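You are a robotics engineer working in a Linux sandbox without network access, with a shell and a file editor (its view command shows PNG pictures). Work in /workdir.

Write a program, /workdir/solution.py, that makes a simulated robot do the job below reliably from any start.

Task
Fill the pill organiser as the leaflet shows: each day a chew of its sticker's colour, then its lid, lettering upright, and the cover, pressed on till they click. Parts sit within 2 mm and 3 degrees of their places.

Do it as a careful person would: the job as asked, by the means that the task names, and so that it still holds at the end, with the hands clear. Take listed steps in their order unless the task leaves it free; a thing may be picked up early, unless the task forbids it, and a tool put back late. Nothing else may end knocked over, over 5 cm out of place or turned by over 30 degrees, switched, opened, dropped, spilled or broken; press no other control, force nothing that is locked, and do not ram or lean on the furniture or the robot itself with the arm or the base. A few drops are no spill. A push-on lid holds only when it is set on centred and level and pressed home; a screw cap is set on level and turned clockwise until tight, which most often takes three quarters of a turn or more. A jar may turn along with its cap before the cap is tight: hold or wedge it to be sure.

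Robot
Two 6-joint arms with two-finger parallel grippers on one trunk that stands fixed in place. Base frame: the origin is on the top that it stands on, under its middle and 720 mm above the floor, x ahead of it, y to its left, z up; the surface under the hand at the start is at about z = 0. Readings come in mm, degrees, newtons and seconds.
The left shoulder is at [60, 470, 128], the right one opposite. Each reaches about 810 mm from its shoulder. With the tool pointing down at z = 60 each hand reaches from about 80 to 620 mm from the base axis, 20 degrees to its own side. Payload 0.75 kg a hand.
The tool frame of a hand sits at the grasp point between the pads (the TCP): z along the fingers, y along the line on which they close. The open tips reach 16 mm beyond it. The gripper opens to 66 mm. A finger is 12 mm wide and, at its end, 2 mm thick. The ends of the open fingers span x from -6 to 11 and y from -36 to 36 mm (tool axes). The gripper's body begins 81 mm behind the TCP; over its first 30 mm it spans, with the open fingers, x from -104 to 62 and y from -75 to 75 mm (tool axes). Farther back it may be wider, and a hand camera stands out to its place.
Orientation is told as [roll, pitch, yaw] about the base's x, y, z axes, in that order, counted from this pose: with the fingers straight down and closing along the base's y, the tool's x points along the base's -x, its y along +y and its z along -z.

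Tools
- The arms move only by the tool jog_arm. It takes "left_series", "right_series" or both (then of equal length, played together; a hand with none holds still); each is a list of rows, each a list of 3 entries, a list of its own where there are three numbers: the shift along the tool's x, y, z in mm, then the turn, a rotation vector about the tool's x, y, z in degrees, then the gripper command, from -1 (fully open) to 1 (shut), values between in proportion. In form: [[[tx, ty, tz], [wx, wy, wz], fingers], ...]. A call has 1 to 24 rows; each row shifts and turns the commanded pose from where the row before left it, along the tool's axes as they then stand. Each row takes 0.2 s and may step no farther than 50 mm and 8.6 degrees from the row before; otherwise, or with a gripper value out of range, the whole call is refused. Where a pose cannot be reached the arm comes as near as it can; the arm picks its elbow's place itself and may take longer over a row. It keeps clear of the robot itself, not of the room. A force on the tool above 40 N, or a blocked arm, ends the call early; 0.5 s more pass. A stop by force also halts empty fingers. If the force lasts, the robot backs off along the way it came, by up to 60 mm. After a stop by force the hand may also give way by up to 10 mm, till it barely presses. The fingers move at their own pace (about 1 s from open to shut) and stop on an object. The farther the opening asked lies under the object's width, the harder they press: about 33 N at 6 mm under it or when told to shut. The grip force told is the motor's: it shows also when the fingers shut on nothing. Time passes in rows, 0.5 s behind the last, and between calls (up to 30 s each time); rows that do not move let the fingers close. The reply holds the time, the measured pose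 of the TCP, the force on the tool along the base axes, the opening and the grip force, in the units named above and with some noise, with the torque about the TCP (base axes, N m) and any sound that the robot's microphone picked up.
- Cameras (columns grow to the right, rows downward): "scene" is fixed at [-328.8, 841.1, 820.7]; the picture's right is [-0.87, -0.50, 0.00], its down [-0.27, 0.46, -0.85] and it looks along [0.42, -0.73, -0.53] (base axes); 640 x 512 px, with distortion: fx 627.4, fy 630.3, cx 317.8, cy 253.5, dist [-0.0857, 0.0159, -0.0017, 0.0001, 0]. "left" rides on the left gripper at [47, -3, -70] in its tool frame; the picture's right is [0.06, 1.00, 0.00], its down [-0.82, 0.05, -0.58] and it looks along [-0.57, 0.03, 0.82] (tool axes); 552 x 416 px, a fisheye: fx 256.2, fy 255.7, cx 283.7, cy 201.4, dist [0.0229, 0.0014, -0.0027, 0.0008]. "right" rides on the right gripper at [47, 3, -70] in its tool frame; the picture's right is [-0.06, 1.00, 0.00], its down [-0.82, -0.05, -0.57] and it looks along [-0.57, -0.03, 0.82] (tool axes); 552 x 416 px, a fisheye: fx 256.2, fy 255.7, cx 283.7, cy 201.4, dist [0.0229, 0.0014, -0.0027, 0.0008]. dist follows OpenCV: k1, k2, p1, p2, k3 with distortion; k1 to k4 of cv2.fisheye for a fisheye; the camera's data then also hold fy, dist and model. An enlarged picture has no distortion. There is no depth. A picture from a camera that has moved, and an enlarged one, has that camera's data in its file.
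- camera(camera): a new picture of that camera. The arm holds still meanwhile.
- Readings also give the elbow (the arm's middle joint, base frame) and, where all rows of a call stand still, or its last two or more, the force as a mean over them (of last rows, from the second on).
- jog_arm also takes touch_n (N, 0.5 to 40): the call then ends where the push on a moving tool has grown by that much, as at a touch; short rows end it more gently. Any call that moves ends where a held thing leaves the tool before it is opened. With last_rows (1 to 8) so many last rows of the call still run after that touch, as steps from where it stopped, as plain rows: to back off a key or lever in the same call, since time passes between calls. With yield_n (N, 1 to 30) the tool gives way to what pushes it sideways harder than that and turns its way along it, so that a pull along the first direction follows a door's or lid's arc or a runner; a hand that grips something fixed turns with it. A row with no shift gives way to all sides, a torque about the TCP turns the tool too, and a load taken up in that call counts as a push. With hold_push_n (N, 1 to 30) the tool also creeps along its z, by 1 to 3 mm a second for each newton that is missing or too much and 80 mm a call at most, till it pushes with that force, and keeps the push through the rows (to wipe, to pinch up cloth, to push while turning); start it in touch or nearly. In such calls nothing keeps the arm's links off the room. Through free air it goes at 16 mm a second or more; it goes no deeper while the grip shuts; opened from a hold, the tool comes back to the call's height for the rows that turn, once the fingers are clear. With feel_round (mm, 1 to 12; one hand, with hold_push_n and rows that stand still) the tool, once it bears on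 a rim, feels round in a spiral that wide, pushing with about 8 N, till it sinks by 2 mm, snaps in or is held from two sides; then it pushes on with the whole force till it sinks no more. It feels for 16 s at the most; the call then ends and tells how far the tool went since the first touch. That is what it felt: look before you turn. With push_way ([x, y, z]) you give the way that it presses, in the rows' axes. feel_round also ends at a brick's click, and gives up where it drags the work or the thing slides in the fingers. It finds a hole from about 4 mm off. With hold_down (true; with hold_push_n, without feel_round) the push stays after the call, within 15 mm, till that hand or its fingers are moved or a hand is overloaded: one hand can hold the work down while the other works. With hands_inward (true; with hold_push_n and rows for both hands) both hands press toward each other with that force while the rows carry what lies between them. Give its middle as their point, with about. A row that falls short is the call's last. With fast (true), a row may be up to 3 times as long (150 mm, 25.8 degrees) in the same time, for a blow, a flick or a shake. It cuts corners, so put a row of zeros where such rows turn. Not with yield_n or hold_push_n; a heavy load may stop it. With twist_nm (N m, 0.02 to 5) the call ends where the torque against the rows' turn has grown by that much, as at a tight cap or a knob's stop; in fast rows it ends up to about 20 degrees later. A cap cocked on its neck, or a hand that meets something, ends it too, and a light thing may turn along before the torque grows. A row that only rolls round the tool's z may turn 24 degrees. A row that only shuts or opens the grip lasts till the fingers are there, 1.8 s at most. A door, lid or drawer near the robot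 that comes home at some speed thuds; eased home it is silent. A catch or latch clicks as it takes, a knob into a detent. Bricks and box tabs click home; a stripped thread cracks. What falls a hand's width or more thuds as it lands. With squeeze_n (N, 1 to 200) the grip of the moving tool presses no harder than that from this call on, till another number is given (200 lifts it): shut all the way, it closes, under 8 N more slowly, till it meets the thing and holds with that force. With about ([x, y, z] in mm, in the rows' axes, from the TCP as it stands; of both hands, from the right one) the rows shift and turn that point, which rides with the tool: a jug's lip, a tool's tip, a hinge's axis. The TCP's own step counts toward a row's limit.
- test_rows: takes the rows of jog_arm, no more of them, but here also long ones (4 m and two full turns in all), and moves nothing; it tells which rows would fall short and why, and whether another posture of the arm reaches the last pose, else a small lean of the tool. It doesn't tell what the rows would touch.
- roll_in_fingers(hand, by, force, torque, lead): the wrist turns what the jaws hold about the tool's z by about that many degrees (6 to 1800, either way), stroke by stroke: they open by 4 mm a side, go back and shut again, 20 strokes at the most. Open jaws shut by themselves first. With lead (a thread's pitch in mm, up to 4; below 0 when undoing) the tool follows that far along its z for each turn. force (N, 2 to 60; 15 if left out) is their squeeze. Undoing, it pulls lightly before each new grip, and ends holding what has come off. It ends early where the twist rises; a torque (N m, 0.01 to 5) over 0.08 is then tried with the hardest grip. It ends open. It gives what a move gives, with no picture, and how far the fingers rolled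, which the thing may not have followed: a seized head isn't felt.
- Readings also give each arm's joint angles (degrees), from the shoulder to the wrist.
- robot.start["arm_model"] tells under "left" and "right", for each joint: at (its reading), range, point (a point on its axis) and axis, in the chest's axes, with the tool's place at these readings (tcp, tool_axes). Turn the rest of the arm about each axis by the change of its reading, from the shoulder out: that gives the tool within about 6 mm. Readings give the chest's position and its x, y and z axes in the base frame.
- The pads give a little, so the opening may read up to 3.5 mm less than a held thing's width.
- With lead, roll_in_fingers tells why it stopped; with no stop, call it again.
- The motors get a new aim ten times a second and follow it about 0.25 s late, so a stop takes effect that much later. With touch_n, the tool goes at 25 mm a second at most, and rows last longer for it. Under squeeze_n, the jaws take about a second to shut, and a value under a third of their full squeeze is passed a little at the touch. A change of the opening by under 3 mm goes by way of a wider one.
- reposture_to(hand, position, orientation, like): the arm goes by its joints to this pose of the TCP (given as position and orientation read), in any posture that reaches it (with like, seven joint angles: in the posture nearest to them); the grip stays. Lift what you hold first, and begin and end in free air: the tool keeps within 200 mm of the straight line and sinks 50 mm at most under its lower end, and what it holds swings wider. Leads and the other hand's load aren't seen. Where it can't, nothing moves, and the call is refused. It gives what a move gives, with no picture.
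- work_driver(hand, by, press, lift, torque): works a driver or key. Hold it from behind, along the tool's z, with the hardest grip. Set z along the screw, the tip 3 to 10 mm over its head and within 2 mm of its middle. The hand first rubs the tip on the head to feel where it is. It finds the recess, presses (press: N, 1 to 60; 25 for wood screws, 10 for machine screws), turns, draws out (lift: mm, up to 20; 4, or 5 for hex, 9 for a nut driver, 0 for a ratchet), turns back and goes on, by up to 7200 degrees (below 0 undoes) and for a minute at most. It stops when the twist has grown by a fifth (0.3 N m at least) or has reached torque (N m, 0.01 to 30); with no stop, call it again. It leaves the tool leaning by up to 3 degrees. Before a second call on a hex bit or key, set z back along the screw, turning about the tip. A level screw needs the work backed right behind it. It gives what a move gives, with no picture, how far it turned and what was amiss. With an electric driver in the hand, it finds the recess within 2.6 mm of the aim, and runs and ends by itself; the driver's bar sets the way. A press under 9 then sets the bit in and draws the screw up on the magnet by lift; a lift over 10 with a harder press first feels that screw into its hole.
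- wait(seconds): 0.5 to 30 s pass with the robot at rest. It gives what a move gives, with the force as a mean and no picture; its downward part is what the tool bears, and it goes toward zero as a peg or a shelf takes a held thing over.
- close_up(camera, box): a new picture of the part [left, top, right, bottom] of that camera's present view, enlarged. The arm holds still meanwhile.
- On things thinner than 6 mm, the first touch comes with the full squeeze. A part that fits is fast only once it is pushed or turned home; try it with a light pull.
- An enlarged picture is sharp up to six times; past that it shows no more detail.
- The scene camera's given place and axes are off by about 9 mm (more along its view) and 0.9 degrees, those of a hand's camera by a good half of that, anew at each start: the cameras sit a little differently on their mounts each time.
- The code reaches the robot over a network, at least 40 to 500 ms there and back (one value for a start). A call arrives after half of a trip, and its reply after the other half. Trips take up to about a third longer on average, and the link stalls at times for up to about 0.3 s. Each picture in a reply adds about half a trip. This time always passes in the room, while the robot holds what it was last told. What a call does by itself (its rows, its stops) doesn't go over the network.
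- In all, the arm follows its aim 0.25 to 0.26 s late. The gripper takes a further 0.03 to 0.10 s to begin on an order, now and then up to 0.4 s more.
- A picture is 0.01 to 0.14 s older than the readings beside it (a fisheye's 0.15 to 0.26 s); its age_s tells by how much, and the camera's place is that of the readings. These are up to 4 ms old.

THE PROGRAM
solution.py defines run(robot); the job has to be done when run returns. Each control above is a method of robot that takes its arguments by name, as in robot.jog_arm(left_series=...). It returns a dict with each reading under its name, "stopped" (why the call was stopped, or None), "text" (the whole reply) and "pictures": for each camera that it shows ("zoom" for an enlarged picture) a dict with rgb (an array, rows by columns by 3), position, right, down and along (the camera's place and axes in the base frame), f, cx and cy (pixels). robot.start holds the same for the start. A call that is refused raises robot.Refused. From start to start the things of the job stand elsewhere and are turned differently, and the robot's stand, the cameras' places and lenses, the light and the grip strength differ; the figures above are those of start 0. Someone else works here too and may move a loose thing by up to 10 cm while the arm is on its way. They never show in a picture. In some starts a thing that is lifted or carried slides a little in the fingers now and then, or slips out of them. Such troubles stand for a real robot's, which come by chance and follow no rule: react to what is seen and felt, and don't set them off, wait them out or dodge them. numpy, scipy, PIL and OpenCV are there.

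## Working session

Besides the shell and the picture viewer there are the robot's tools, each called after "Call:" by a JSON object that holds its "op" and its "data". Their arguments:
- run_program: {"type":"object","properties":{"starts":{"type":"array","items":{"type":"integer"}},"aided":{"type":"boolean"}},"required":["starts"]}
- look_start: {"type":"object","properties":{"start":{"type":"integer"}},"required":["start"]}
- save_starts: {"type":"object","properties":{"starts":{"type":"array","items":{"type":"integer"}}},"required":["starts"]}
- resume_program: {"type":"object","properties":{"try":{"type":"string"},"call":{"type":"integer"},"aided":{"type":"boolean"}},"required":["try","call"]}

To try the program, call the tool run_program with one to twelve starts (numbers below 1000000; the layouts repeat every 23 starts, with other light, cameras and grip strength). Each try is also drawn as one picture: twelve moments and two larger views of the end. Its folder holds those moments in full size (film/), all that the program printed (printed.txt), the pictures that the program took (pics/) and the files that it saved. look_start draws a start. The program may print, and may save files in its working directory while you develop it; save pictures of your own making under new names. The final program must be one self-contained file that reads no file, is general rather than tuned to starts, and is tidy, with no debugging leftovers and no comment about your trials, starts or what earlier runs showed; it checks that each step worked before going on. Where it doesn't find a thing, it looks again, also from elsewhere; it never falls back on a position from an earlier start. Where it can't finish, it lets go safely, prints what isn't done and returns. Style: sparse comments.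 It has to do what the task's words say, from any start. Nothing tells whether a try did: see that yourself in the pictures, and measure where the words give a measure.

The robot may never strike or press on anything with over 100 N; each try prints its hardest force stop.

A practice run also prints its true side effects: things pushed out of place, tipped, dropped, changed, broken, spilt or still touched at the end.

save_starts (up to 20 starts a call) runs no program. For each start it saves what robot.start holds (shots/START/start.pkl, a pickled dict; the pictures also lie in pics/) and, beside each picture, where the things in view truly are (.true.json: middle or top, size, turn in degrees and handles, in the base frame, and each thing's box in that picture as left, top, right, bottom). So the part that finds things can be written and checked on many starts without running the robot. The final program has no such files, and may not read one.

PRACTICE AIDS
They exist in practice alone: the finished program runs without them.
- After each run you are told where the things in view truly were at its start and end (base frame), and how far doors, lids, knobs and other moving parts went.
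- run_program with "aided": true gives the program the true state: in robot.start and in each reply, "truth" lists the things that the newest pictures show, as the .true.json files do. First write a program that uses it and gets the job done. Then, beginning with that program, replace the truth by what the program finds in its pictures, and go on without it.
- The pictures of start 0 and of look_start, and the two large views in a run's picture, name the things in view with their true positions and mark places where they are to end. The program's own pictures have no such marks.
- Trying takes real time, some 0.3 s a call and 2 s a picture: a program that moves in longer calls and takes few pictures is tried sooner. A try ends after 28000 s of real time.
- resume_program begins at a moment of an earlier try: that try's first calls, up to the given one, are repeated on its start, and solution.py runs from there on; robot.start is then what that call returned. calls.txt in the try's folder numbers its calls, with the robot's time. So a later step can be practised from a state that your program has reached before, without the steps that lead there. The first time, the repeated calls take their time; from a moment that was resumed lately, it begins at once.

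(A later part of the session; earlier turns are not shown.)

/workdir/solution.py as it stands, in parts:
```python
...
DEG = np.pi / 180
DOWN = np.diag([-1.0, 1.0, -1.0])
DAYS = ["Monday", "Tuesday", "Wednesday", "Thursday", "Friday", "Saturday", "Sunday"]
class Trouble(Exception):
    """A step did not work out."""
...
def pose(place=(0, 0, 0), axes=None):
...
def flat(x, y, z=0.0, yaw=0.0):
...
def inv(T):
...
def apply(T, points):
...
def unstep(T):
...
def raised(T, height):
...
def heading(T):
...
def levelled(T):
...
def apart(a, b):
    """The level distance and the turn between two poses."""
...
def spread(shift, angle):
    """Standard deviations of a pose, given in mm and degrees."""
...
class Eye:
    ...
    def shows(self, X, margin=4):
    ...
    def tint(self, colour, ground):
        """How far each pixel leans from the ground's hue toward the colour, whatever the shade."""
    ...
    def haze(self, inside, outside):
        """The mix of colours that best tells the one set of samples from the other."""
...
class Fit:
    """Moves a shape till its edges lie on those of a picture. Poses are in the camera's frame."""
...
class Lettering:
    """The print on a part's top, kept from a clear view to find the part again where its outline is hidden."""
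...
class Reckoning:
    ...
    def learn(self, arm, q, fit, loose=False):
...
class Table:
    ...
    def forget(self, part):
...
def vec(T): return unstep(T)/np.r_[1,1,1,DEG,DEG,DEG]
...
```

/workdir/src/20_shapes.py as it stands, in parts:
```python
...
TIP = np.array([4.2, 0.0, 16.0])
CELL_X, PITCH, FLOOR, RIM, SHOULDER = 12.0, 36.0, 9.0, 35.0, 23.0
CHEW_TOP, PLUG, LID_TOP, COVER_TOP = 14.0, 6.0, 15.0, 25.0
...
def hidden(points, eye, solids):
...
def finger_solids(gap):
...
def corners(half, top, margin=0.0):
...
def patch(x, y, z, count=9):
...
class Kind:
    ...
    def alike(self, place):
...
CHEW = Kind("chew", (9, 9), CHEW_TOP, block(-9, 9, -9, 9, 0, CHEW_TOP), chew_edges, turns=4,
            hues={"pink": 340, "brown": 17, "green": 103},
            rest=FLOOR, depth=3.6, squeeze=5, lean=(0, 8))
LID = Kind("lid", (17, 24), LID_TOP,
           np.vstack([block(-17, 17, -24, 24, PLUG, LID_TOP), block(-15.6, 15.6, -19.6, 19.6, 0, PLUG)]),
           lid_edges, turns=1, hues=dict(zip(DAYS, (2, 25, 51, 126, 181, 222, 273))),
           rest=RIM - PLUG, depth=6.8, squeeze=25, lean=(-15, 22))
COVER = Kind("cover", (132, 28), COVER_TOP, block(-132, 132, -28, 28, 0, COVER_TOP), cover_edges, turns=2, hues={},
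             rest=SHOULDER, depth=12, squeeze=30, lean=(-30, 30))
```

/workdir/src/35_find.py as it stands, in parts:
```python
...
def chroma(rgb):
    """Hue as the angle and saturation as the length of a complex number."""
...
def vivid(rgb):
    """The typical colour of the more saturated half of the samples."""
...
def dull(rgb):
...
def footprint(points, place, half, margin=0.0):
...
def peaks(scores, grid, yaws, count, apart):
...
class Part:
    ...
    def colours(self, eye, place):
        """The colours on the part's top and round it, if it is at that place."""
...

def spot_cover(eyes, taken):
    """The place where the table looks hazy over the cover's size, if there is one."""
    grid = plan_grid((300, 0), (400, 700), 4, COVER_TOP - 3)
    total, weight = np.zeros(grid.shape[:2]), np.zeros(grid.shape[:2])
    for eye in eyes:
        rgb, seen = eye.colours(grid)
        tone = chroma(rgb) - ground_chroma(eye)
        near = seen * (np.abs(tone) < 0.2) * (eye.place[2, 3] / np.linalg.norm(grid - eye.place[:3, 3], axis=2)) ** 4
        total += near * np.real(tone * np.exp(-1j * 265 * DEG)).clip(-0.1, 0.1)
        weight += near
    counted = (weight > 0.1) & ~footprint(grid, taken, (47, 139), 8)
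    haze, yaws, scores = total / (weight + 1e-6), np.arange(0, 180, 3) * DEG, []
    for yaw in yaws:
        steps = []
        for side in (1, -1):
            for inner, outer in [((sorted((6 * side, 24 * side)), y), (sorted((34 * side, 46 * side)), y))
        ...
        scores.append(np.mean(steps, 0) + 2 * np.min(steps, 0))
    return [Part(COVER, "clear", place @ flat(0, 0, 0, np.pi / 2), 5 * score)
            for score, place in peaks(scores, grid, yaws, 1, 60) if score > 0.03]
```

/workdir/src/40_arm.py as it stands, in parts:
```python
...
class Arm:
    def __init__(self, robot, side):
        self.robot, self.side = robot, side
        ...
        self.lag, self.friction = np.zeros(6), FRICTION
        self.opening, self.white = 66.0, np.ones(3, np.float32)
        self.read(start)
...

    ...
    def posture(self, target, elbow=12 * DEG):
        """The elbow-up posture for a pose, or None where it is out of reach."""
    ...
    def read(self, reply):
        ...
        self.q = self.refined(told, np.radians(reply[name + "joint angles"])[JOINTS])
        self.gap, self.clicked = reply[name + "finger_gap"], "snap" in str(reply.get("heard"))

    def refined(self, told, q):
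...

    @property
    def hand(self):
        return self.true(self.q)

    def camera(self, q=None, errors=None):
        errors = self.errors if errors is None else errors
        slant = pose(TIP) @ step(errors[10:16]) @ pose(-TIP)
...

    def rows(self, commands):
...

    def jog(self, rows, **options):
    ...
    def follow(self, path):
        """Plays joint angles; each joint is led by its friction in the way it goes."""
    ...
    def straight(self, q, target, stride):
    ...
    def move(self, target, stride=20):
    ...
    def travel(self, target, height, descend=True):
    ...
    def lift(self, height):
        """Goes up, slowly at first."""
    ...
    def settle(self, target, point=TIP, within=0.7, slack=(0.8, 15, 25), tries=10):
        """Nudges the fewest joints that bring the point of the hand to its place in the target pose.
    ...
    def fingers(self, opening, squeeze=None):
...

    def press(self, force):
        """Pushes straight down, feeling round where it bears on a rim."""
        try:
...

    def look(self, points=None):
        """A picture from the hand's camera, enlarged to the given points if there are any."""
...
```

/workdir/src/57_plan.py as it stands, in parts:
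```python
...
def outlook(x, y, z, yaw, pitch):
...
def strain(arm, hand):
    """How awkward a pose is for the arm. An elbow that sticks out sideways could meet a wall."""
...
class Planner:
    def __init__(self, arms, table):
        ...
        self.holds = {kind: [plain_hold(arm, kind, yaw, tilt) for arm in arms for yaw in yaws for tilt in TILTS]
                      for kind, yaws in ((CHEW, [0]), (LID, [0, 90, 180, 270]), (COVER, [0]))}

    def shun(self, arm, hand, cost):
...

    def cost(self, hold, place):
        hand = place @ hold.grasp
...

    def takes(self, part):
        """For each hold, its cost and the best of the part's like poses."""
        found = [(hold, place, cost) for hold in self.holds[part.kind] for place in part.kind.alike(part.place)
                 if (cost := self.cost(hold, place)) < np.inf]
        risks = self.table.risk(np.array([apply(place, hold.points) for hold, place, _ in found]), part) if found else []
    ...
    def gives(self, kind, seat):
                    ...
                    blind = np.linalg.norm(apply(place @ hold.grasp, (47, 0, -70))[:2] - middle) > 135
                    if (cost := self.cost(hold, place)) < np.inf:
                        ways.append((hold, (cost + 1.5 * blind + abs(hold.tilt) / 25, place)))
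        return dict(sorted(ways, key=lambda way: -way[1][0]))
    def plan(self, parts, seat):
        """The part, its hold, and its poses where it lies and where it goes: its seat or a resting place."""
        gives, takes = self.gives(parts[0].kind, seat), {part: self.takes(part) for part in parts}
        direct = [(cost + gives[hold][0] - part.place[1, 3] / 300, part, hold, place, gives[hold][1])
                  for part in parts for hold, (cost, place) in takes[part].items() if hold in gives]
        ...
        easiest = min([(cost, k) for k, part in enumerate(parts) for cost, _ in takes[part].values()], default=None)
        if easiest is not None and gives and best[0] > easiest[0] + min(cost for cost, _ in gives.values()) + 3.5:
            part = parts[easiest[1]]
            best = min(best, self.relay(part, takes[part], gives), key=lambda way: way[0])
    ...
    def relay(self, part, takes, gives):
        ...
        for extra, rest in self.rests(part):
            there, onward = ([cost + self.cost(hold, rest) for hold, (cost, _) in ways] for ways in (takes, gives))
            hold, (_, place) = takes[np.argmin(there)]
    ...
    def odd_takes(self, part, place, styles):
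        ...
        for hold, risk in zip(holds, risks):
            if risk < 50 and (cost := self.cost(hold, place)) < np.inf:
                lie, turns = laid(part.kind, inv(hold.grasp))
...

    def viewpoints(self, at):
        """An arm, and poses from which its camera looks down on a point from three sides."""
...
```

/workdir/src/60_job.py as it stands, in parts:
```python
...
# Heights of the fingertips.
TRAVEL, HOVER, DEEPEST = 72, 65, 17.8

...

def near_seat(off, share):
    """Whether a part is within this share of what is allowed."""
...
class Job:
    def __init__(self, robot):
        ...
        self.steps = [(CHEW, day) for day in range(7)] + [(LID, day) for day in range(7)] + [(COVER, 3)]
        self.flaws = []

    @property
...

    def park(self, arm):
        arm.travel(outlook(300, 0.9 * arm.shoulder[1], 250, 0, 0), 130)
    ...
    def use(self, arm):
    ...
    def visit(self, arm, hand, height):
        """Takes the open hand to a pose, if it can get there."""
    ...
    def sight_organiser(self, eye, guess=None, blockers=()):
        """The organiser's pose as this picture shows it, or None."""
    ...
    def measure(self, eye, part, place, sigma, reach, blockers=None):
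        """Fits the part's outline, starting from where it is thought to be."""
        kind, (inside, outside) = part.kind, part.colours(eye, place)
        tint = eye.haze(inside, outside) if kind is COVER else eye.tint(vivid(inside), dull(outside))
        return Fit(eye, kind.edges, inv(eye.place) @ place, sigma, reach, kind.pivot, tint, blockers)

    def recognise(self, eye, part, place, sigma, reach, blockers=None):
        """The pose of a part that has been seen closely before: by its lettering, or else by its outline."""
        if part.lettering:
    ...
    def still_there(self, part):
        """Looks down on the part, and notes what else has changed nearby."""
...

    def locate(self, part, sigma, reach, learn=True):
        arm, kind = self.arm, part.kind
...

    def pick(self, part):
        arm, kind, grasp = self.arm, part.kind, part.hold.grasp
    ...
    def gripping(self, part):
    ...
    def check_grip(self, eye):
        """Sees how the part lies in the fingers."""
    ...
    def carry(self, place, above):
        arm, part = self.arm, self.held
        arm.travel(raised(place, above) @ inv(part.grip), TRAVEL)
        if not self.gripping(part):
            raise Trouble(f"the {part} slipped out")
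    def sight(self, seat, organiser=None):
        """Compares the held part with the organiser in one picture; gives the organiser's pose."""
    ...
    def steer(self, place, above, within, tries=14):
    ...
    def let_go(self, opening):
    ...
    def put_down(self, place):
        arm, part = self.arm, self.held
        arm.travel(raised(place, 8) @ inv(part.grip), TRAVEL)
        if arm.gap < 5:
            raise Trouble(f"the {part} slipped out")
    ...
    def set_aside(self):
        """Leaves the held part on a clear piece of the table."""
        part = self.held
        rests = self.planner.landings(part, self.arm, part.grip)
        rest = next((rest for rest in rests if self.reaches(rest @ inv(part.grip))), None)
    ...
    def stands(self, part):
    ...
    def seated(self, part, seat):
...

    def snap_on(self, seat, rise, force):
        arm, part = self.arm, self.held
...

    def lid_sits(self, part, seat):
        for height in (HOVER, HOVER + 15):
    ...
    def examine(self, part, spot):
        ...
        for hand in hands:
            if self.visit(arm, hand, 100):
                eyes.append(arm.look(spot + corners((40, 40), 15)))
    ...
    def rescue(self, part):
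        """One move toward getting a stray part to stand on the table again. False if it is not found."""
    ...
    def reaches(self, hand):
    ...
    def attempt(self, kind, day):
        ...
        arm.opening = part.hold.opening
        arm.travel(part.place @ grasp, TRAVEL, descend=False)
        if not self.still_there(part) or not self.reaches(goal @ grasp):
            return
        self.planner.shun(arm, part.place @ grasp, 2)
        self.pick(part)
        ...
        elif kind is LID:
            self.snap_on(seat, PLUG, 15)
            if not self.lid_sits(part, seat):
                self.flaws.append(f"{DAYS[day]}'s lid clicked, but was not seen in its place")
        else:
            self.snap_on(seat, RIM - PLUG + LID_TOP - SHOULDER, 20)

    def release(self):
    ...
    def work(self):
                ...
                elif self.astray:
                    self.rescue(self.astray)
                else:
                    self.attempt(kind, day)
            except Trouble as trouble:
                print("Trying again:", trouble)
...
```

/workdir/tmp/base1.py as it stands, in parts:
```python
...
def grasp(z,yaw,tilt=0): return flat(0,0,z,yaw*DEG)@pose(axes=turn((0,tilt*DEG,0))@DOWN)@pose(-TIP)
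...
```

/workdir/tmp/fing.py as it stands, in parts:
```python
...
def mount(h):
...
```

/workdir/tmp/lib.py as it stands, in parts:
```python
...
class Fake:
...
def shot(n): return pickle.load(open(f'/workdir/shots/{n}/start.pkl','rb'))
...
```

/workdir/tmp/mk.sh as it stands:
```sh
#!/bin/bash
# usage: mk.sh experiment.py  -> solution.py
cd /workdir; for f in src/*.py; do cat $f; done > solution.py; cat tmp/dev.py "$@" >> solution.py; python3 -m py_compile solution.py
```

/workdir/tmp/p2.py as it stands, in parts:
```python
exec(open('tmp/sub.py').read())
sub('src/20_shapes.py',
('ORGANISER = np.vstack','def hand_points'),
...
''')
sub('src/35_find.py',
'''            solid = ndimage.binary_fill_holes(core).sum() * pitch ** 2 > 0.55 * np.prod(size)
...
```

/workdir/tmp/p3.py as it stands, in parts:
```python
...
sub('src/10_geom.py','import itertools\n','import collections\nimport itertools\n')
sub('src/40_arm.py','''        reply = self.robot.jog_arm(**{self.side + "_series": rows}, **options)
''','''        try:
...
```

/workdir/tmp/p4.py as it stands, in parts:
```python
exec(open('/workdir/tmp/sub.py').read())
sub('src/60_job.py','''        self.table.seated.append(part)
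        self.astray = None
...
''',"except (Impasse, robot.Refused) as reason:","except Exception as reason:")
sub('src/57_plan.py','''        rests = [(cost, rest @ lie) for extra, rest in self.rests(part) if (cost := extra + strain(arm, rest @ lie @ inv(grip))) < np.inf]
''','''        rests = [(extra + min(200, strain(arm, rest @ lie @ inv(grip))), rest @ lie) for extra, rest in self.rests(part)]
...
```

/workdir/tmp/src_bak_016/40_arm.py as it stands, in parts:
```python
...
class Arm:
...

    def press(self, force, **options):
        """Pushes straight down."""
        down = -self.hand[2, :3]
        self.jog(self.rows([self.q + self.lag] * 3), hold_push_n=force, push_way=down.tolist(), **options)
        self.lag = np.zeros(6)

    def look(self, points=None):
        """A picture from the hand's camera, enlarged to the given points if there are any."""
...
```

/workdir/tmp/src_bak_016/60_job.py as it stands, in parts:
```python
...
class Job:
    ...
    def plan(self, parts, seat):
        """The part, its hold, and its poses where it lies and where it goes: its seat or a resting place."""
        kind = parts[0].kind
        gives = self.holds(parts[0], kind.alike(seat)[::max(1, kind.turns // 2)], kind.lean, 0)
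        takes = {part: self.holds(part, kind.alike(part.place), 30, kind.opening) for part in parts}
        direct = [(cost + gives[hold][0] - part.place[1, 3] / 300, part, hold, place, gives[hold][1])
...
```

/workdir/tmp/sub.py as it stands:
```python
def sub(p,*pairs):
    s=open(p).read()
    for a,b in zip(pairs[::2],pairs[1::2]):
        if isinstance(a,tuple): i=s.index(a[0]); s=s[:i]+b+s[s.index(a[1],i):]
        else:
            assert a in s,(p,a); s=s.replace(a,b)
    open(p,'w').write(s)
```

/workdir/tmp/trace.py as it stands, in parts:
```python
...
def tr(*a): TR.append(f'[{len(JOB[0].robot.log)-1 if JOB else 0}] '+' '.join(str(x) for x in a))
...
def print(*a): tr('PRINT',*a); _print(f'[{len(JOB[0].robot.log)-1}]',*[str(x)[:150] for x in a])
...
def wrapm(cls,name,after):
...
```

```bash
cd /workdir && cp -r src old/src035 && python3 - <<'E'
exec(open('tmp/sub.py').read())
sub('src/20_shapes.py',
 'cover_edges, turns=2, hues={},','cover_edges, turns=1, hues={},',
 '''rest=SHOULDER, depth=12, squeeze=30, lean=(-30, 30))
''','''rest=SHOULDER, depth=12, squeeze=30, lean=(-30, 30))
COVER_ENDS = np.vstack([patch((x, x), (-20, 20), COVER_TOP, 2) for x in (-140, 140)])
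''')
sub('src/35_find.py',
 'def spot_cover(eyes, taken):\n    """The place where the table looks hazy over the cover\'s size, if there is one."""',
 'def spot_cover(eyes, organiser):\n    """The place where the table looks hazy over the cover\'s size, if there is one. Its ends are alike."""',
 '~footprint(grid, taken, (47, 139), 8)','~footprint(grid, organiser, (47, 139), 8)',
 'haze, yaws, scores = total / (weight + 1e-6), np.arange(0, 180, 3) * DEG, []',
 'haze, yaws, scores = total / (weight + 1e-6), heading(organiser) + np.arange(-90, 90, 3) * DEG, []',
 '''    return [Part(COVER, "clear", place @ flat(0, 0, 0, np.pi / 2), 5 * score)
            for score, place in peaks(scores, grid, yaws, 1, 60) if score > 0.03]
''','''    return [Part(COVER, "clear", place @ flat(0, 0, 0, -np.pi / 2), 5 * score)
            for score, place in peaks(scores, grid, yaws, 1, 60) if score > 0.03]


def ends_matched(fit):
    """How many of the cover's ends lie where the fit has them. Its long sides would match anywhere along."""
    if fit.share < 0.55:
        return 0
    ends = [fit.agree[side * fit.edges[:, 0] > COVER.half[0] - 1] for side in (1, -1)]
    return sum(end.sum() > 0.4 * max(len(end), 20) for end in ends)
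''')
sub('src/40_arm.py',
 'self.opening, self.white = 66.0, np.ones(3, np.float32)','self.opening, self.white, self.clicks = 66.0, np.ones(3, np.float32), 0',
 '''        self.gap, self.clicked = reply[name + "finger_gap"], "snap" in str(reply.get("heard"))
''','''        self.gap, self.heard = reply[name + "finger_gap"], str(reply.get("heard"))
        self.clicks += self.heard.count("snap") - self.heard.count("pop")
''',
 ('    def press(self, force):','    def look('),
 '''    def press(self, force, **options):
        """Pushes straight down."""
        with contextlib.suppress(Stop):
            self.jog(self.rows([self.q + self.lag] * 3), hold_push_n=force, push_way=(-self.hand[2, :3]).tolist(), **options)
        self.lag = np.zeros(6)

''')
sub('src/57_plan.py',
 '(COVER, [0]))}','(COVER, [0, 180]))}',
 ('    def cost(self, hold, place):','    def takes('),
 '''    def cost(self, arm, hand):
        return strain(arm, hand) + sum(cost for other, back, cost in self.shunned
                                       if other is arm and np.abs(unstep(back @ hand) / spread(6, 4)).max() < 1)

''',
 'if (cost := self.cost(hold, place)) < np.inf]','if (cost := self.cost(hold.arm, place @ hold.grasp)) < np.inf]',
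 'if (cost := self.cost(hold, place)) < np.inf:\n                        ways','if (cost := self.cost(hold.arm, place @ hold.grasp)) < np.inf:\n                        ways',
 'there, onward = ([cost + self.cost(hold, rest) for hold, (cost, _) in ways] for ways in (takes, gives))',
 'there, onward = ([cost + self.cost(hold.arm, rest @ hold.grasp) for hold, (cost, _) in ways] for ways in (takes, gives))',
 'if risk < 50 and (cost := self.cost(hold, place)) < np.inf:','if risk < 50 and (cost := self.cost(hold.arm, place @ hold.grasp)) < np.inf:',
 '''        gives, takes = self.gives(parts[0].kind, seat), {part: self.takes(part) for part in parts}
''','''        kind = parts[0].kind
        gives, takes = self.gives(kind, seat), {part: self.takes(part) for part in parts}
''',
 '''        if easiest is not None and gives and best[0] > easiest[0] + min(cost for cost, _ in gives.values()) + 3.5:
''','''        if kind is not COVER and easiest and gives and best[0] > easiest[0] + min(cost for cost, _ in gives.values()) + 3.5:
''',
 '''    def viewpoints(self, at):''','''    def overview(self, arm, place):
        """A pose above the cover, or nearer to the robot, from which the hand's camera sees both its ends."""
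        camera, inward, ways = arm.mount[:3, 3], -np.sign(place[:2, 3] @ place[:2, 1]), []
        for yaw, pitch, x, y in itertools.product((0, 180), (0, 12, 24, 36), range(-120, 121, 30), (0, 40, 80)):
            hand = place @ outlook(x, inward * y, 200, yaw, pitch) @ pose(-camera)
            ends = apply(inv(hand) @ place, COVER_ENDS)
            if arm.lens.shows(apply(inv(arm.mount), ends), 15).all() and not hidden(ends, camera, finger_solids(66)).any():
                ways.append((self.cost(arm, hand) + np.hypot(x, y) / 30, hand))
        return min(ways, key=lambda way: way[0])[1]

    def viewpoints(self, at):''')
sub('src/60_job.py',
 'TRAVEL, HOVER, DEEPEST = 72, 65, 17.8','HIGH, TRAVEL, HOVER, DEEPEST = 100, 72, 65, 17.8',
 '''        self.flaws = []
''','''        self.flaws, self.clicks_due = [], 0
''',
 '''    def park(self, arm):''','''    @property
    def clicks(self):
        """The clicks heard, less the pops of parts that came loose again."""
        return sum(arm.clicks for arm in self.arms)

    def park(self, arm):''',
 '''        tint = eye.haze(inside, outside) if kind is COVER else eye.tint(vivid(inside), dull(outside))
''','''        tint = eye.haze(inside, outside) if kind is COVER else eye.tint(vivid(inside), dull(outside))
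        if kind is COVER and not eye.colours(apply(place, COVER_ENDS))[1].all():
            # From one end alone, a shift along its length cannot be told from a slope.
            sigma = sigma * (0.05, 1, 1, 1, 1, 1)
''',
 ('    def locate(self, part','    def pick('),
 '''    def cover_there(self, part):
        """Finds the cover from high enough to see all of it; true if it is about where it was thought to be."""
        arm, planned = self.arm, part.place
        hand = self.planner.overview(arm, planned)
        self.planner.shun(arm, hand, 1.5)
        if not self.visit(arm, hand, HIGH):
            return False
        eye = arm.look()
        self.sight_organiser(eye)
        fits = [self.measure(eye, part, guess.place, spread((15, 10, 2), (0.7, 0.7, 4)), 14)
                for guess in [part] + spot_cover([eye], self.organiser)]
        fit = max(fits, key=lambda fit: (ends_matched(fit), fit.score))
        if not ends_matched(fit):
            self.table.forget(part)
        part.place = upright(COVER, eye.place @ fit.pose)
        return ends_matched(fit) == 2 and apart(part.place, planned)[0] < 20

    def locate(self, part, sigma, reach, learn=True):
        arm, kind = self.arm, part.kind
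        eye = arm.look(None if kind is COVER else apply(part.place, corners(kind.half, kind.top, 16)))
        fit = self.measure(eye, part, part.place, sigma, reach)
        if kind is COVER:
            if not ends_matched(fit):
                raise Trouble(f"the {part} is not where it was")
        else:
            inside, outside = part.colours(eye, eye.place @ fit.pose)
            if fit.share < 0.55 or abs(chroma(vivid(inside)) - chroma(dull(outside))) < 0.12:
                self.table.forget(part)
                raise Trouble(f"the {part} is not where it was")
            if learn:
                self.reckoning.learn(arm, eye.q, fit, loose=True)
        part.place = upright(kind, arm.camera() @ fit.pose)
        part.lettering = Lettering(eye, kind, inv(arm.camera()) @ part.place) if kind is CHEW else None
        return eye

''',
 '''def near_seat(off, share):''','''def upright(kind, found):
    return pose(apply(found, kind.pivot), levelled(found)[:3, :3]) @ pose(-kind.pivot)


def near_seat(off, share):''',
 '''        arm.travel(raised(place, above) @ inv(part.grip), TRAVEL)
        if not self.gripping(part):''','''        arm.travel(raised(place, above) @ inv(part.grip), HIGH if part.kind is COVER else TRAVEL)
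        if not self.gripping(part):''',
 '''        arm.travel(raised(place, 8) @ inv(part.grip), TRAVEL)
''','''        arm.travel(raised(place, 8) @ inv(part.grip), HIGH if part.kind is COVER else TRAVEL)
''',
 ('        """Leaves the held part on a clear piece of the table."""','        rests = self.planner.landings'),
 '''        """Leaves the held part on a clear piece of the table, the cover where it came from."""
        part = self.held
        if part.kind is COVER:
            self.put_down(part.place)
            return self.stands(part)
''',
 ('    def snap_on(self, seat, rise, force):','    def lid_sits('),
 '''    def snap_on(self, place, force):
        """Lowers the held part and presses it, feeling round where it bears on a rim. True if it clicks."""
        arm, before = self.arm, self.clicks
        arm.follow(arm.straight(arm.q, raised(place, 1.5) @ inv(self.held.grip), 3))
        if self.clicks == before or self.clicks < before and self.held.kind is LID:
            arm.press(force, feel_round=3)
        return self.clicks > before

    def snapped(self, seat):
        part = self.held
        self.clicks_due += 1
        self.seated(part, seat)
        self.let_go(part.hold.opening)

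    def seat_lid(self, seat):
        """The aim is a little away from the last lid, which pops loose if it is bumped."""
        arm, part, organiser = self.arm, self.held, None
        self.carry(self.organiser @ seat, PLUG + 7)
        for _ in range(3):
            organiser = self.sight(seat, organiser)
            place = organiser @ pose((0, -0.4, 0)) @ seat
            arm.move(raised(place, PLUG + 2.5) @ inv(part.grip), 8)
            self.steer(place, PLUG + 2, 0.9)
            if self.snap_on(place, 15) or "snap" in arm.heard and (inv(place) @ arm.hand @ part.grip)[2, 3] < 2.5:
                return self.snapped(seat)
            arm.move(raised(place, PLUG + 7) @ inv(part.grip), 8)
        raise Trouble(f"the {part} did not click")

    def seat_cover(self, seat):
        """There is one try for each grip, as a cover that has caught on something no longer hangs level."""
        arm, part, lids = self.arm, self.held, LID.rest + LID_TOP - SHOULDER
        arm.move(raised(arm.hand, 12))
        self.check_grip(arm.look())
        self.carry(self.organiser @ seat, lids + 12)
        organiser = self.sight(seat)
        arm.move(raised(organiser @ seat, lids + 6) @ inv(part.grip), 8)
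        place = self.sight(seat, organiser) @ seat
        self.steer(place, lids + 4, 0.9)
        self.steer(place, RIM - SHOULDER + 4, 1.1, 4)
        if self.clicks < self.clicks_due or not self.snap_on(place, 20):
            raise Trouble(f"the {part} did not click")
        self.snapped(seat)

    def push_home(self, part):
        """Presses a lid on again with shut fingers. One that has come out of its place is put on anew."""
        arm, day = part.hold.arm, DAYS.index(part.name)
        seat, tips = LID.seat(day), raised(part.hold.grasp, LID.depth + 4)
        self.use(arm)
        arm.opening = part.hold.opening
        arm.travel(raised(self.organiser @ seat @ tips, 15), TRAVEL)
        if self.lid_sits(part, seat):
            arm.fingers(0)
            arm.move(self.organiser @ seat @ tips, 8)
            arm.settle(self.organiser @ seat @ tips, within=1.2)
            arm.press(15)
            arm.lift(HOVER)
        else:
            self.table.seated.remove(part)
            self.steps.insert(0, (LID, day))
            self.astray, self.clicks_due = part, self.clicks_due - 1

    def answer_pop(self):
        """Goes over the lids, the latest first, till the one that popped has clicked again."""
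        for part in [part for part in self.table.seated[::-1] if part.kind is LID]:
            self.push_home(part)
            if self.clicks >= self.clicks_due:
                return
        self.clicks_due = self.clicks
        self.flaws.append("a lid popped and was not heard to click again")

''',
 '''        arm.travel(part.place @ grasp, TRAVEL, descend=False)
        if not self.still_there(part) or not self.reaches(goal @ grasp):
            return
''','''        if kind is COVER and not self.cover_there(part):
            return
        arm.travel(part.place @ grasp, TRAVEL, descend=False)
        if kind is not COVER and not self.still_there(part) or not self.reaches(goal @ grasp):
            return
''',
 '            self.snap_on(seat, PLUG, 15)\n','            self.seat_lid(seat)\n',
 '            self.snap_on(seat, RIM - PLUG + LID_TOP - SHOULDER, 20)\n','            self.seat_cover(seat)\n',
 '''                    self.rescue(self.astray)
''','''                    self.rescue(self.astray)
                elif self.clicks < self.clicks_due:
                    self.answer_pop()
''',
 'if self.visit(arm, hand, 100):','if self.visit(arm, hand, HIGH):')
E
cat > tmp/cov.py <<'E'
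MAXREC=6
def SETUP(job):
    job.steps=[(LID,0),(LID,6),(COVER,3)]
def tcover(job):
    for n,k,r in job.robot.log[::-1]:
        t=[t for t in r.get('truth') or [] if 'cover' in t['name']]; o=[t for t in r.get('truth') or [] if 'pill org' in t['name']]
        if t and o: return inv(flat(*o[0]['centre'][:2],0,(o[0]['yaw']+90)*DEG)),t[0]
def rel(job,T):
    x=tcover(job)
    if x is None: return ''
    O,t=x; a=apply(O,t['centre']); b=(inv(job.organiser)@T)[:3,3]
    if a[0]*b[0]<0: a=a*[-1,-1,1]
    return f'err {(b-a)[:2]} z {b[2]:.1f}'
wrapm(Planner,'overview',lambda s,r,arm,place:tr('OVERVIEW',vec(inv(place)@r@pose(arm.mount[:3,3],DOWN)),round(strain(arm,r),1)))
wrapm(Job,'cover_there',lambda s,r,part:tr('COVER THERE',r,vec(part.place),rel(s,part.place)))
_loc=Job.locate
def locate(s,part,sigma,reach,learn=True):
    p=part.place; e=_loc(s,part,sigma,reach,learn)
    if part.kind is COVER:
        keep=e.fits['cover_edges']; out=[]
        for d in (-40,-25,-15,-8,0,8,15,25,40):
            f=_meas(s,e,part,p@pose((d,0,0)),sigma,reach)
            out.append(max([int(100*f.agree[side*f.edges[:,0]>131].sum()/max(20,(side*f.edges[:,0]>131).sum())) for side in (1,-1)]) if f.count else -1)
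        e.fits['cover_edges']=keep; tr('  LOW',rel(s,part.place),out)
    return e
Job.locate=locate
def _meas(s,eye,part,place,sigma,reach):
    inside,outside=part.colours(eye,place)
    return Fit(eye,part.kind.edges,inv(eye.place)@place,sigma*(0.05,1,1,1,1,1),reach,part.kind.pivot,eye.haze(inside,outside))
wrapm(Job,'snap_on',lambda s,r,place,force:tr('  SNAP',r,s.held,vec(inv(place)@s.arm.hand@s.held.grip)))
_pr=Arm.press
def press(s,*a,**k):
    h=s.hand; _pr(s,*a,**k); tr('  PRESS moved',apply(s.hand,TIP)-apply(h,TIP))
Arm.press=press
wrapm(Job,'push_home',lambda s,r,part:tr('PUSHED',part,s.clicks,s.clicks_due))
E
tmp/mk.sh tmp/trace.py tmp/cov.py; python3 -m pyflakes solution.py 2>/dev/null | head; grep -n "clicked\|snap_on" src/*.py
```

```text
src/60_job.py:407:    def snap_on(self, place, force):
src/60_job.py:430:            if self.snap_on(place, 15) or "snap" in arm.heard and (inv(place) @ arm.hand @ part.grip)[2, 3] < 2.5:
src/60_job.py:446:        if self.clicks < self.clicks_due or not self.snap_on(place, 20):
src/60_job.py:469:        """Goes over the lids, the latest first, till the one that popped has clicked again."""
src/60_job.py:590:                self.flaws.append(f"{DAYS[day]}'s lid clicked, but was not seen in its place")
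```

```bash
cd /workdir && cat > tmp/t70.py <<'E'
exec(open('/workdir/tmp/lib.py').read())
r=Fake(shot(1000)); arms=[Arm(r,s) for s in('right','left')]
P=Planner(arms,None)
for k,(x,y,h) in [(1,(464,0,102)),(0,(164,-144,90)),(0,(412,-204,87)),(0,(444,-72,75)),(0,(424,-52,84)),(0,(444,-28,84)),(0,(392,0,87)),(0,(452,-52,102)),(0,(440,-44,72))]:
    place=flat(x,y,0,h*DEG); t=time.time(); H=P.overview(arms[k],place)
    print(x,y,h,vec(inv(place)@H@pose(arms[k].mount[:3,3],DOWN)),round(strain(arms[k],H),1),H[:3,3],np.degrees(arms[k].posture(H)),round(time.time()-t,2))
E
python3 tmp/t70.py
```

```text
464 0 102 [ -0.  -0. 200.   0.  36.  -0.] 0.0 [461.8  -2.7 115.8] [ 43.5  36.4  64.6  25.4  51.  134.2] 0.21
164 -144 90 [ -0.   0. 200.  -0.  36.   0.] 0.0 [ 167.1 -147.1  115.3] [ 76.3  22.9  87.4  -8.3 104.8 -13.3] 0.17
412 -204 87 [ -0.  -0. 200.   0.  36.   0.] 0.0 [ 415.  -207.2  115.3] [ 46.4  37.3  63.1 -23.6 107.1 -42. ] 0.16
444 -72 75 [ -0.   -0.  200.  -55.6   0.  171.2] 0.0 [441.8 -68.2 115.3] [ 39.3  23.2  87.   30.   43.3 127.1] 0.21
424 -52 84 [ -0.    0.  200.  -55.6   0.  171.2] 0.0 [421.2 -48.6 115.3] [ 41.1  24.8  84.4  32.8  47.7 119.6] 0.18
444 -28 84 [ -0.    0.  200.  -55.6   0.  171.2] 0.0 [441.2 -24.6 115.3] [ 41.7  30.7  74.5  30.7  50.8 123. ] 0.24
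392 0 87 [ -0.    0.  200.  -55.6   0.  171.2] 0.0 [389.    3.2 115.3] [ 47.8  28.1  79.   30.2  47.7 125.2] 0.23
452 -52 102 [ -0.   -0.  200.  -55.6   0.  171.2] 0.0 [448.3 -49.6 115.3] [ 36.5  34.8  67.4  35.9  65.8 102.8] 0.21
440 -44 72 [  0.   -0.  200.  -55.6   0.  171.2] 0.0 [438.  -40.1 115.3] [ 42.9  25.5  83.3  25.4  41.7 136.2] 0.22
```

```bash
cd /workdir && python3 - <<'E'
exec(open('tmp/sub.py').read())
sub('src/57_plan.py',
 ('    def overview(self, arm, place):','    def viewpoints('),
 '''    def overview(self, cover):
        """A pose above the cover, or nearer to the robot, from which the hand's camera sees both its ends."""
        arm, place, ways = cover.hold.arm, cover.place, []
        camera, inward = arm.mount[:3, 3], -np.sign(place[:2, 3] @ place[:2, 1])
        for yaw, pitch, x, y in itertools.product((0, 180), (0, 12, 24, 36), range(-120, 121, 30), (0, 40, 80)):
            hand = outlook(x, inward * y, 200, yaw, pitch) @ pose(-camera)
            ends, spun = apply(inv(hand), COVER_ENDS), hand[:3, 1] @ cover.hold.grasp[:3, 1] < 0
            if arm.lens.shows(apply(inv(arm.mount), ends), 15).all() and not hidden(ends, camera, finger_solids(66)).any():
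                ways.append((self.cost(arm, place @ hand) + np.hypot(x, y) / 30 + 3 * spun, place @ hand))
        return min(ways, key=lambda way: way[0])[1]

''')
sub('src/60_job.py','self.planner.overview(arm, planned)','self.planner.overview(part)')
sub('tmp/cov.py',"lambda s,r,arm,place:tr('OVERVIEW',vec(inv(place)@r@pose(arm.mount[:3,3],DOWN)),round(strain(arm,r),1))",
 "lambda s,r,p:tr('OVERVIEW',vec(inv(p.place)@r@pose(p.hold.arm.mount[:3,3],DOWN)),round(strain(p.hold.arm,r),1))")
E
tmp/mk.sh tmp/trace.py tmp/cov.py
```

```text
(no output)
```

Call:
{"op": "run_program", "data": {"starts": [50,52,54,56,44,53], "aided": true}}

```text
start 50: the program ran to its end; ended at 447 s after 273 calls; force stops 0; side effects: none; picture: runs/036_start50/film.png
truly, at the start (base frame, mm): calcium chew middle [514.0, -114.0, 7.0], turned 87.0 degrees; iron chew middle [329.0, 243.0, 7.0], turned 84.0 degrees; calcium chew middle [133.0, 218.0, 7.0], turned 46.0 degrees; zinc chew middle [98.0, 8.0, 7.0], turned 39.0 degrees; iron chew middle [516.0, 91.0, 7.0], turned 157.0 degrees; calcium chew middle [362.0, 113.0, 7.0], turned -111.0 degrees; zinc chew middle [373.0, 232.0, 7.0], turned 35.0 degrees; monday lid middle [313.0, -416.0, 8.0], turned 71.0 degrees; tuesday lid middle [57.0, -342.0, 8.0], turned -156.0 degrees; wednesday lid middle [464.0, -286.0, 8.0], turned 86.0 degrees; thursday lid middle [427.0, -473.0, 8.0], turned 118.0 degrees; friday lid middle [210.0, -48.0, 8.0], turned -156.0 degrees; saturday lid middle [345.0, -299.0, 8.0], turned -173.0 degrees; sunday lid middle [191.0, -310.0, 8.0], turned -132.0 degrees; organiser cover middle [435.0, -68.0, 13.0], turned -84.0 degrees; pill organiser middle [318.0, -90.0, 20.0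], turned -90.0 degrees
truly, at the end (base frame, mm): calcium chew middle [514.0, -114.0, 7.0], turned 87.0 degrees; iron chew middle [329.0, 243.0, 7.0], turned 84.0 degrees; calcium chew middle [133.0, 218.0, 7.0], turned 46.0 degrees; zinc chew middle [98.0, 8.0, 7.0], turned 39.0 degrees; iron chew middle [516.0, 91.0, 7.0], turned 157.0 degrees; calcium chew middle [362.0, 113.0, 7.0], turned -111.0 degrees; zinc chew middle [373.0, 232.0, 7.0], turned 35.0 degrees; monday lid middle [330.0, 18.0, 37.0], turned -90.0 degrees; tuesday lid middle [57.0, -342.0, 8.0], turned -156.0 degrees; wednesday lid middle [464.0, -286.0, 8.0], turned 86.0 degrees; thursday lid middle [427.0, -473.0, 8.0], turned 118.0 degrees; friday lid middle [210.0, -48.0, 8.0], turned -156.0 degrees; saturday lid middle [345.0, -299.0, 8.0], turned -173.0 degrees; sunday lid middle [331.0, -198.0, 37.0], turned -90.0 degrees; organiser cover middle [330.0, -90.0, 35.0], turned -90.0 degrees; price ticket middle [230.0, 392.0, 29.0], turned -90.0 degrees
[127] Trying again: the clear cover did not click
[145] Trying again: the clear cover is not where it was
[183] Trying again: the clear cover did not click
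[201] Trying again: the clear cover is not where it was
[233] Trying again: the clear cover did not click
[273] The organiser is filled and closed.
 left 0 calls 274 clock 447.3 real 542 MB 390

start 52: the program ran to its end; ended at 206 s after 122 calls; force stops 0; side effects: none; picture: runs/036_start52/film.png
truly, at the start (base frame, mm): calcium chew middle [388.0, 91.0, 7.0], turned 165.0 degrees; iron chew middle [144.0, -17.0, 7.0], turned 88.0 degrees; calcium chew middle [463.0, 87.0, 7.0], turned 34.0 degrees; zinc chew middle [166.0, 263.0, 7.0], turned 71.0 degrees; iron chew middle [325.0, 134.0, 7.0], turned 43.0 degrees; calcium chew middle [421.0, 130.0, 7.0], turned 47.0 degrees; zinc chew middle [415.0, 174.0, 7.0], turned 154.0 degrees; monday lid middle [55.0, -215.0, 8.0], turned -59.0 degrees; tuesday lid middle [386.0, -530.0, 8.0], turned -49.0 degrees; wednesday lid middle [196.0, -103.0, 8.0], turned 176.0 degrees; thursday lid middle [354.0, -258.0, 8.0], turned 110.0 degrees; friday lid middle [294.0, -366.0, 8.0], turned 21.0 degrees; saturday lid middle [563.0, -359.0, 8.0], turned 1.0 degrees; sunday lid middle [193.0, -198.0, 8.0], turned -150.0 degrees; organiser cover middle [448.0, -83.0, 13.0], turned -90.0 degrees; pill organiser middle [318.0, -90.0, 20.0], turned -90.0 degrees
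truly, at the end (base frame, mm): calcium chew middle [388.0, 91.0, 7.0], turned 165.0 degrees; iron chew middle [144.0, -17.0, 7.0], turned 88.0 degrees; calcium chew middle [463.0, 87.0, 7.0], turned 34.0 degrees; zinc chew middle [166.0, 263.0, 7.0], turned 71.0 degrees; iron chew middle [325.0, 134.0, 7.0], turned 43.0 degrees; calcium chew middle [421.0, 130.0, 7.0], turned 47.0 degrees; zinc chew middle [415.0, 174.0, 7.0], turned 154.0 degrees; monday lid middle [331.0, 19.0, 37.0], turned -90.0 degrees; tuesday lid middle [386.0, -530.0, 8.0], turned -49.0 degrees; wednesday lid middle [196.0, -103.0, 8.0], turned 176.0 degrees; thursday lid middle [354.0, -258.0, 8.0], turned 110.0 degrees; friday lid middle [294.0, -366.0, 8.0], turned 21.0 degrees; saturday lid middle [563.0, -359.0, 8.0], turned 1.0 degrees; sunday lid middle [331.0, -197.0, 37.0], turned -90.0 degrees; organiser cover middle [331.0, -89.0, 35.0], turned -90.0 degrees; lane divider middle [377.0, 407.0, 30.0], turned -90.0 degrees
[122] The organiser is filled and closed.
 left 0 calls 123 clock 205.7 real 244 MB 308

start 54: the program ran to its end; ended at 233 s after 132 calls; force stops 0; side effects: none; picture: runs/036_start54/film.png
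truly, at the start (base frame, mm): calcium chew middle [230.0, -111.0, 7.0], turned -171.0 degrees; iron chew middle [312.0, 162.0, 7.0], turned 37.0 degrees; calcium chew middle [388.0, 117.0, 7.0], turned 177.0 degrees; zinc chew middle [367.0, 230.0, 7.0], turned 111.0 degrees; iron chew middle [278.0, 325.0, 7.0], turned -101.0 degrees; calcium chew middle [314.0, 276.0, 7.0], turned 58.0 degrees; zinc chew middle [505.0, 290.0, 7.0], turned -150.0 degrees; monday lid middle [126.0, -293.0, 8.0], turned -13.0 degrees; tuesday lid middle [476.0, -279.0, 8.0], turned 75.0 degrees; wednesday lid middle [369.0, -417.0, 8.0], turned -24.0 degrees; thursday lid middle [497.0, -208.0, 8.0], turned 139.0 degrees; friday lid middle [142.0, -160.0, 8.0], turned 8.0 degrees; saturday lid middle [258.0, -304.0, 8.0], turned 30.0 degrees; sunday lid middle [224.0, -162.0, 8.0], turned 4.0 degrees; organiser cover middle [469.0, 1.0, 13.0], turned -79.0 degrees; pill organiser middle [318.0, -40.0, 20.0], turned -90.0 degrees
truly, at the end (base frame, mm): calcium chew middle [230.0, -111.0, 7.0], turned -171.0 degrees; iron chew middle [312.0, 162.0, 7.0], turned 37.0 degrees; calcium chew middle [388.0, 117.0, 7.0], turned 177.0 degrees; zinc chew middle [367.0, 230.0, 7.0], turned 111.0 degrees; iron chew middle [278.0, 325.0, 7.0], turned -101.0 degrees; calcium chew middle [314.0, 276.0, 7.0], turned 58.0 degrees; zinc chew middle [505.0, 290.0, 7.0], turned -150.0 degrees; monday lid middle [331.0, 67.0, 37.0], turned -90.0 degrees; tuesday lid middle [476.0, -279.0, 8.0], turned 75.0 degrees; wednesday lid middle [369.0, -417.0, 8.0], turned -24.0 degrees; thursday lid middle [497.0, -208.0, 8.0], turned 139.0 degrees; friday lid middle [142.0, -160.0, 8.0], turned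 8.0 degrees; saturday lid middle [258.0, -304.0, 8.0], turned 30.0 degrees; sunday lid middle [331.0, -149.0, 37.0], turned -90.0 degrees; organiser cover middle [331.0, -41.0, 35.0], turned -90.0 degrees; price ticket middle [230.0, 442.0, 29.0], turned -90.0 degrees
[132] The organiser is filled and closed.
 left 0 calls 133 clock 233.0 real 287 MB 332

start 56: the program ran to its end; ended at 501 s after 280 calls; force stops 0; side effects: none; picture: runs/036_start56/film.png
truly, at the start (base frame, mm): calcium chew middle [85.0, 24.0, 7.0], turned -144.0 degrees; iron chew middle [343.0, 165.0, 7.0], turned 122.0 degrees; calcium chew middle [436.0, 190.0, 7.0], turned 79.0 degrees; zinc chew middle [99.0, 127.0, 7.0], turned -49.0 degrees; iron chew middle [341.0, 248.0, 7.0], turned -61.0 degrees; calcium chew middle [93.0, 220.0, 7.0], turned 116.0 degrees; zinc chew middle [140.0, 40.0, 7.0], turned -52.0 degrees; monday lid middle [439.0, -386.0, 8.0], turned 56.0 degrees; tuesday lid middle [307.0, -487.0, 8.0], turned 9.0 degrees; wednesday lid middle [37.0, -98.0, 8.0], turned -116.0 degrees; thursday lid middle [124.0, -43.0, 8.0], turned -157.0 degrees; friday lid middle [172.0, -321.0, 8.0], turned 172.0 degrees; saturday lid middle [138.0, -149.0, 8.0], turned 163.0 degrees; sunday lid middle [351.0, -280.0, 8.0], turned -169.0 degrees; organiser cover middle [433.0, -32.0, 13.0], turned -92.0 degrees; pill organiser middle [268.0, -40.0, 20.0], turned -90.0 degrees
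truly, at the end (base frame, mm): calcium chew middle [85.0, 24.0, 7.0], turned -144.0 degrees; iron chew middle [343.0, 165.0, 7.0], turned 122.0 degrees; calcium chew middle [436.0, 190.0, 7.0], turned 79.0 degrees; zinc chew middle [99.0, 127.0, 7.0], turned -49.0 degrees; iron chew middle [341.0, 248.0, 7.0], turned -61.0 degrees; calcium chew middle [93.0, 220.0, 7.0], turned 116.0 degrees; zinc chew middle [140.0, 40.0, 7.0], turned -52.0 degrees; monday lid middle [281.0, 67.0, 37.0], turned -90.0 degrees; tuesday lid middle [307.0, -487.0, 8.0], turned 9.0 degrees; wednesday lid middle [37.0, -98.0, 8.0], turned -116.0 degrees; thursday lid middle [124.0, -43.0, 8.0], turned -157.0 degrees; friday lid middle [172.0, -321.0, 8.0], turned 172.0 degrees; saturday lid middle [138.0, -149.0, 8.0], turned 163.0 degrees; sunday lid middle [281.0, -148.0, 38.0], turned -90.0 degrees; organiser cover middle [281.0, -41.0, 36.0], turned -90.0 degrees; lane divider middle [327.0, 421.0, 30.0], turned -90.0 degrees
[134] Trying again: the clear cover did not click
[158] Trying again: the clear cover is not where it was
[237] Trying again: the clear cover did not click
[280] The organiser is filled and closed.
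 left 0 calls 281 clock 501.2 real 599 MB 428

start 44: the program ran to its end; ended at 398 s after 197 calls; force stops 0; side effects: none; picture: runs/036_start44/film.png
truly, at the start (base frame, mm): calcium chew middle [30.0, 186.0, 7.0], turned 38.0 degrees; iron chew middle [164.0, 135.0, 7.0], turned 33.0 degrees; calcium chew middle [236.0, 182.0, 7.0], turned -70.0 degrees; zinc chew middle [368.0, 55.0, 7.0], turned -121.0 degrees; iron chew middle [222.0, 246.0, 7.0], turned 173.0 degrees; calcium chew middle [144.0, -59.0, 7.0], turned -115.0 degrees; zinc chew middle [200.0, 289.0, 7.0], turned -41.0 degrees; monday lid middle [328.0, -483.0, 8.0], turned 33.0 degrees; tuesday lid middle [531.0, -305.0, 8.0], turned -59.0 degrees; wednesday lid middle [318.0, -243.0, 8.0], turned -7.0 degrees; thursday lid middle [159.0, -120.0, 8.0], turned -133.0 degrees; friday lid middle [134.0, 71.0, 8.0], turned -69.0 degrees; saturday lid middle [195.0, -247.0, 8.0], turned -68.0 degrees; sunday lid middle [50.0, -290.0, 8.0], turned 99.0 degrees; organiser cover middle [414.0, -107.0, 13.0], turned -104.0 degrees; pill organiser middle [268.0, -40.0, 20.0], turned -90.0 degrees
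truly, at the end (base frame, mm): calcium chew middle [30.0, 186.0, 7.0], turned 38.0 degrees; iron chew middle [164.0, 135.0, 7.0], turned 33.0 degrees; calcium chew middle [236.0, 182.0, 7.0], turned -70.0 degrees; zinc chew middle [368.0, 55.0, 7.0], turned -121.0 degrees; iron chew middle [222.0, 246.0, 7.0], turned 173.0 degrees; calcium chew middle [144.0, -59.0, 7.0], turned -115.0 degrees; zinc chew middle [200.0, 289.0, 7.0], turned -41.0 degrees; monday lid middle [281.0, 68.0, 37.0], turned -90.0 degrees; tuesday lid middle [531.0, -305.0, 8.0], turned -59.0 degrees; wednesday lid middle [318.0, -243.0, 8.0], turned -7.0 degrees; thursday lid middle [159.0, -120.0, 8.0], turned -133.0 degrees; friday lid middle [134.0, 71.0, 8.0], turned -69.0 degrees; saturday lid middle [195.0, -247.0, 8.0], turned -68.0 degrees; sunday lid middle [281.0, -148.0, 37.0], turned -90.0 degrees; organiser cover middle [281.0, -40.0, 35.0], turned -90.0 degrees; lane divider middle [327.0, 421.0, 30.0], turned -90.0 degrees
[51] Trying again: the Monday lid is not where it was
[197] The organiser is filled and closed.
 left 0 calls 198 clock 397.8 real 444 MB 387

start 53: the program ran to its end; ended at 304 s after 163 calls; force stops 0; side effects: none; picture: runs/036_start53/film.png
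truly, at the start (base frame, mm): calcium chew middle [380.0, 68.0, 7.0], turned 1.0 degrees; iron chew middle [180.0, -50.0, 7.0], turned -69.0 degrees; calcium chew middle [259.0, 42.0, 7.0], turned 169.0 degrees; zinc chew middle [218.0, -41.0, 7.0], turned -96.0 degrees; iron chew middle [460.0, 56.0, 7.0], turned 36.0 degrees; calcium chew middle [196.0, -242.0, 7.0], turned 178.0 degrees; zinc chew middle [303.0, 27.0, 7.0], turned 180.0 degrees; monday lid middle [215.0, -408.0, 8.0], turned -22.0 degrees; tuesday lid middle [196.0, -140.0, 8.0], turned -168.0 degrees; wednesday lid middle [330.0, -399.0, 8.0], turned -47.0 degrees; thursday lid middle [260.0, -510.0, 8.0], turned -113.0 degrees; friday lid middle [480.0, -511.0, 8.0], turned 43.0 degrees; saturday lid middle [130.0, -175.0, 8.0], turned -161.0 degrees; sunday lid middle [338.0, -521.0, 8.0], turned 56.0 degrees; organiser cover middle [416.0, -206.0, 13.0], turned -93.0 degrees; price ticket middle [230.0, 204.0, 29.0], turned -90.0 degrees
truly, at the end (base frame, mm): calcium chew middle [380.0, 68.0, 7.0], turned 1.0 degrees; iron chew middle [180.0, -50.0, 7.0], turned -69.0 degrees; calcium chew middle [259.0, 42.0, 7.0], turned 169.0 degrees; zinc chew middle [218.0, -41.0, 7.0], turned -96.0 degrees; iron chew middle [460.0, 56.0, 7.0], turned 36.0 degrees; calcium chew middle [196.0, -242.0, 7.0], turned 178.0 degrees; zinc chew middle [303.0, 27.0, 7.0], turned 180.0 degrees; monday lid middle [330.0, -82.0, 37.0], turned -90.0 degrees; tuesday lid middle [196.0, -140.0, 8.0], turned -168.0 degrees; wednesday lid middle [330.0, -399.0, 8.0], turned -47.0 degrees; thursday lid middle [260.0, -510.0, 8.0], turned -113.0 degrees; friday lid middle [480.0, -511.0, 8.0], turned 43.0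 degrees; saturday lid middle [130.0, -175.0, 8.0], turned -161.0 degrees; sunday lid middle [330.0, -298.0, 37.0], turned -90.0 degrees; organiser cover middle [330.0, -190.0, 35.0], turned -90.0 degrees; price ticket middle [230.0, 380.0, 29.0], turned -90.0 degrees
[121] Trying again: the clear cover did not click
[163] The organiser is filled and closed.
 left 0 calls 164 clock 304.1 real 348 MB 329
```

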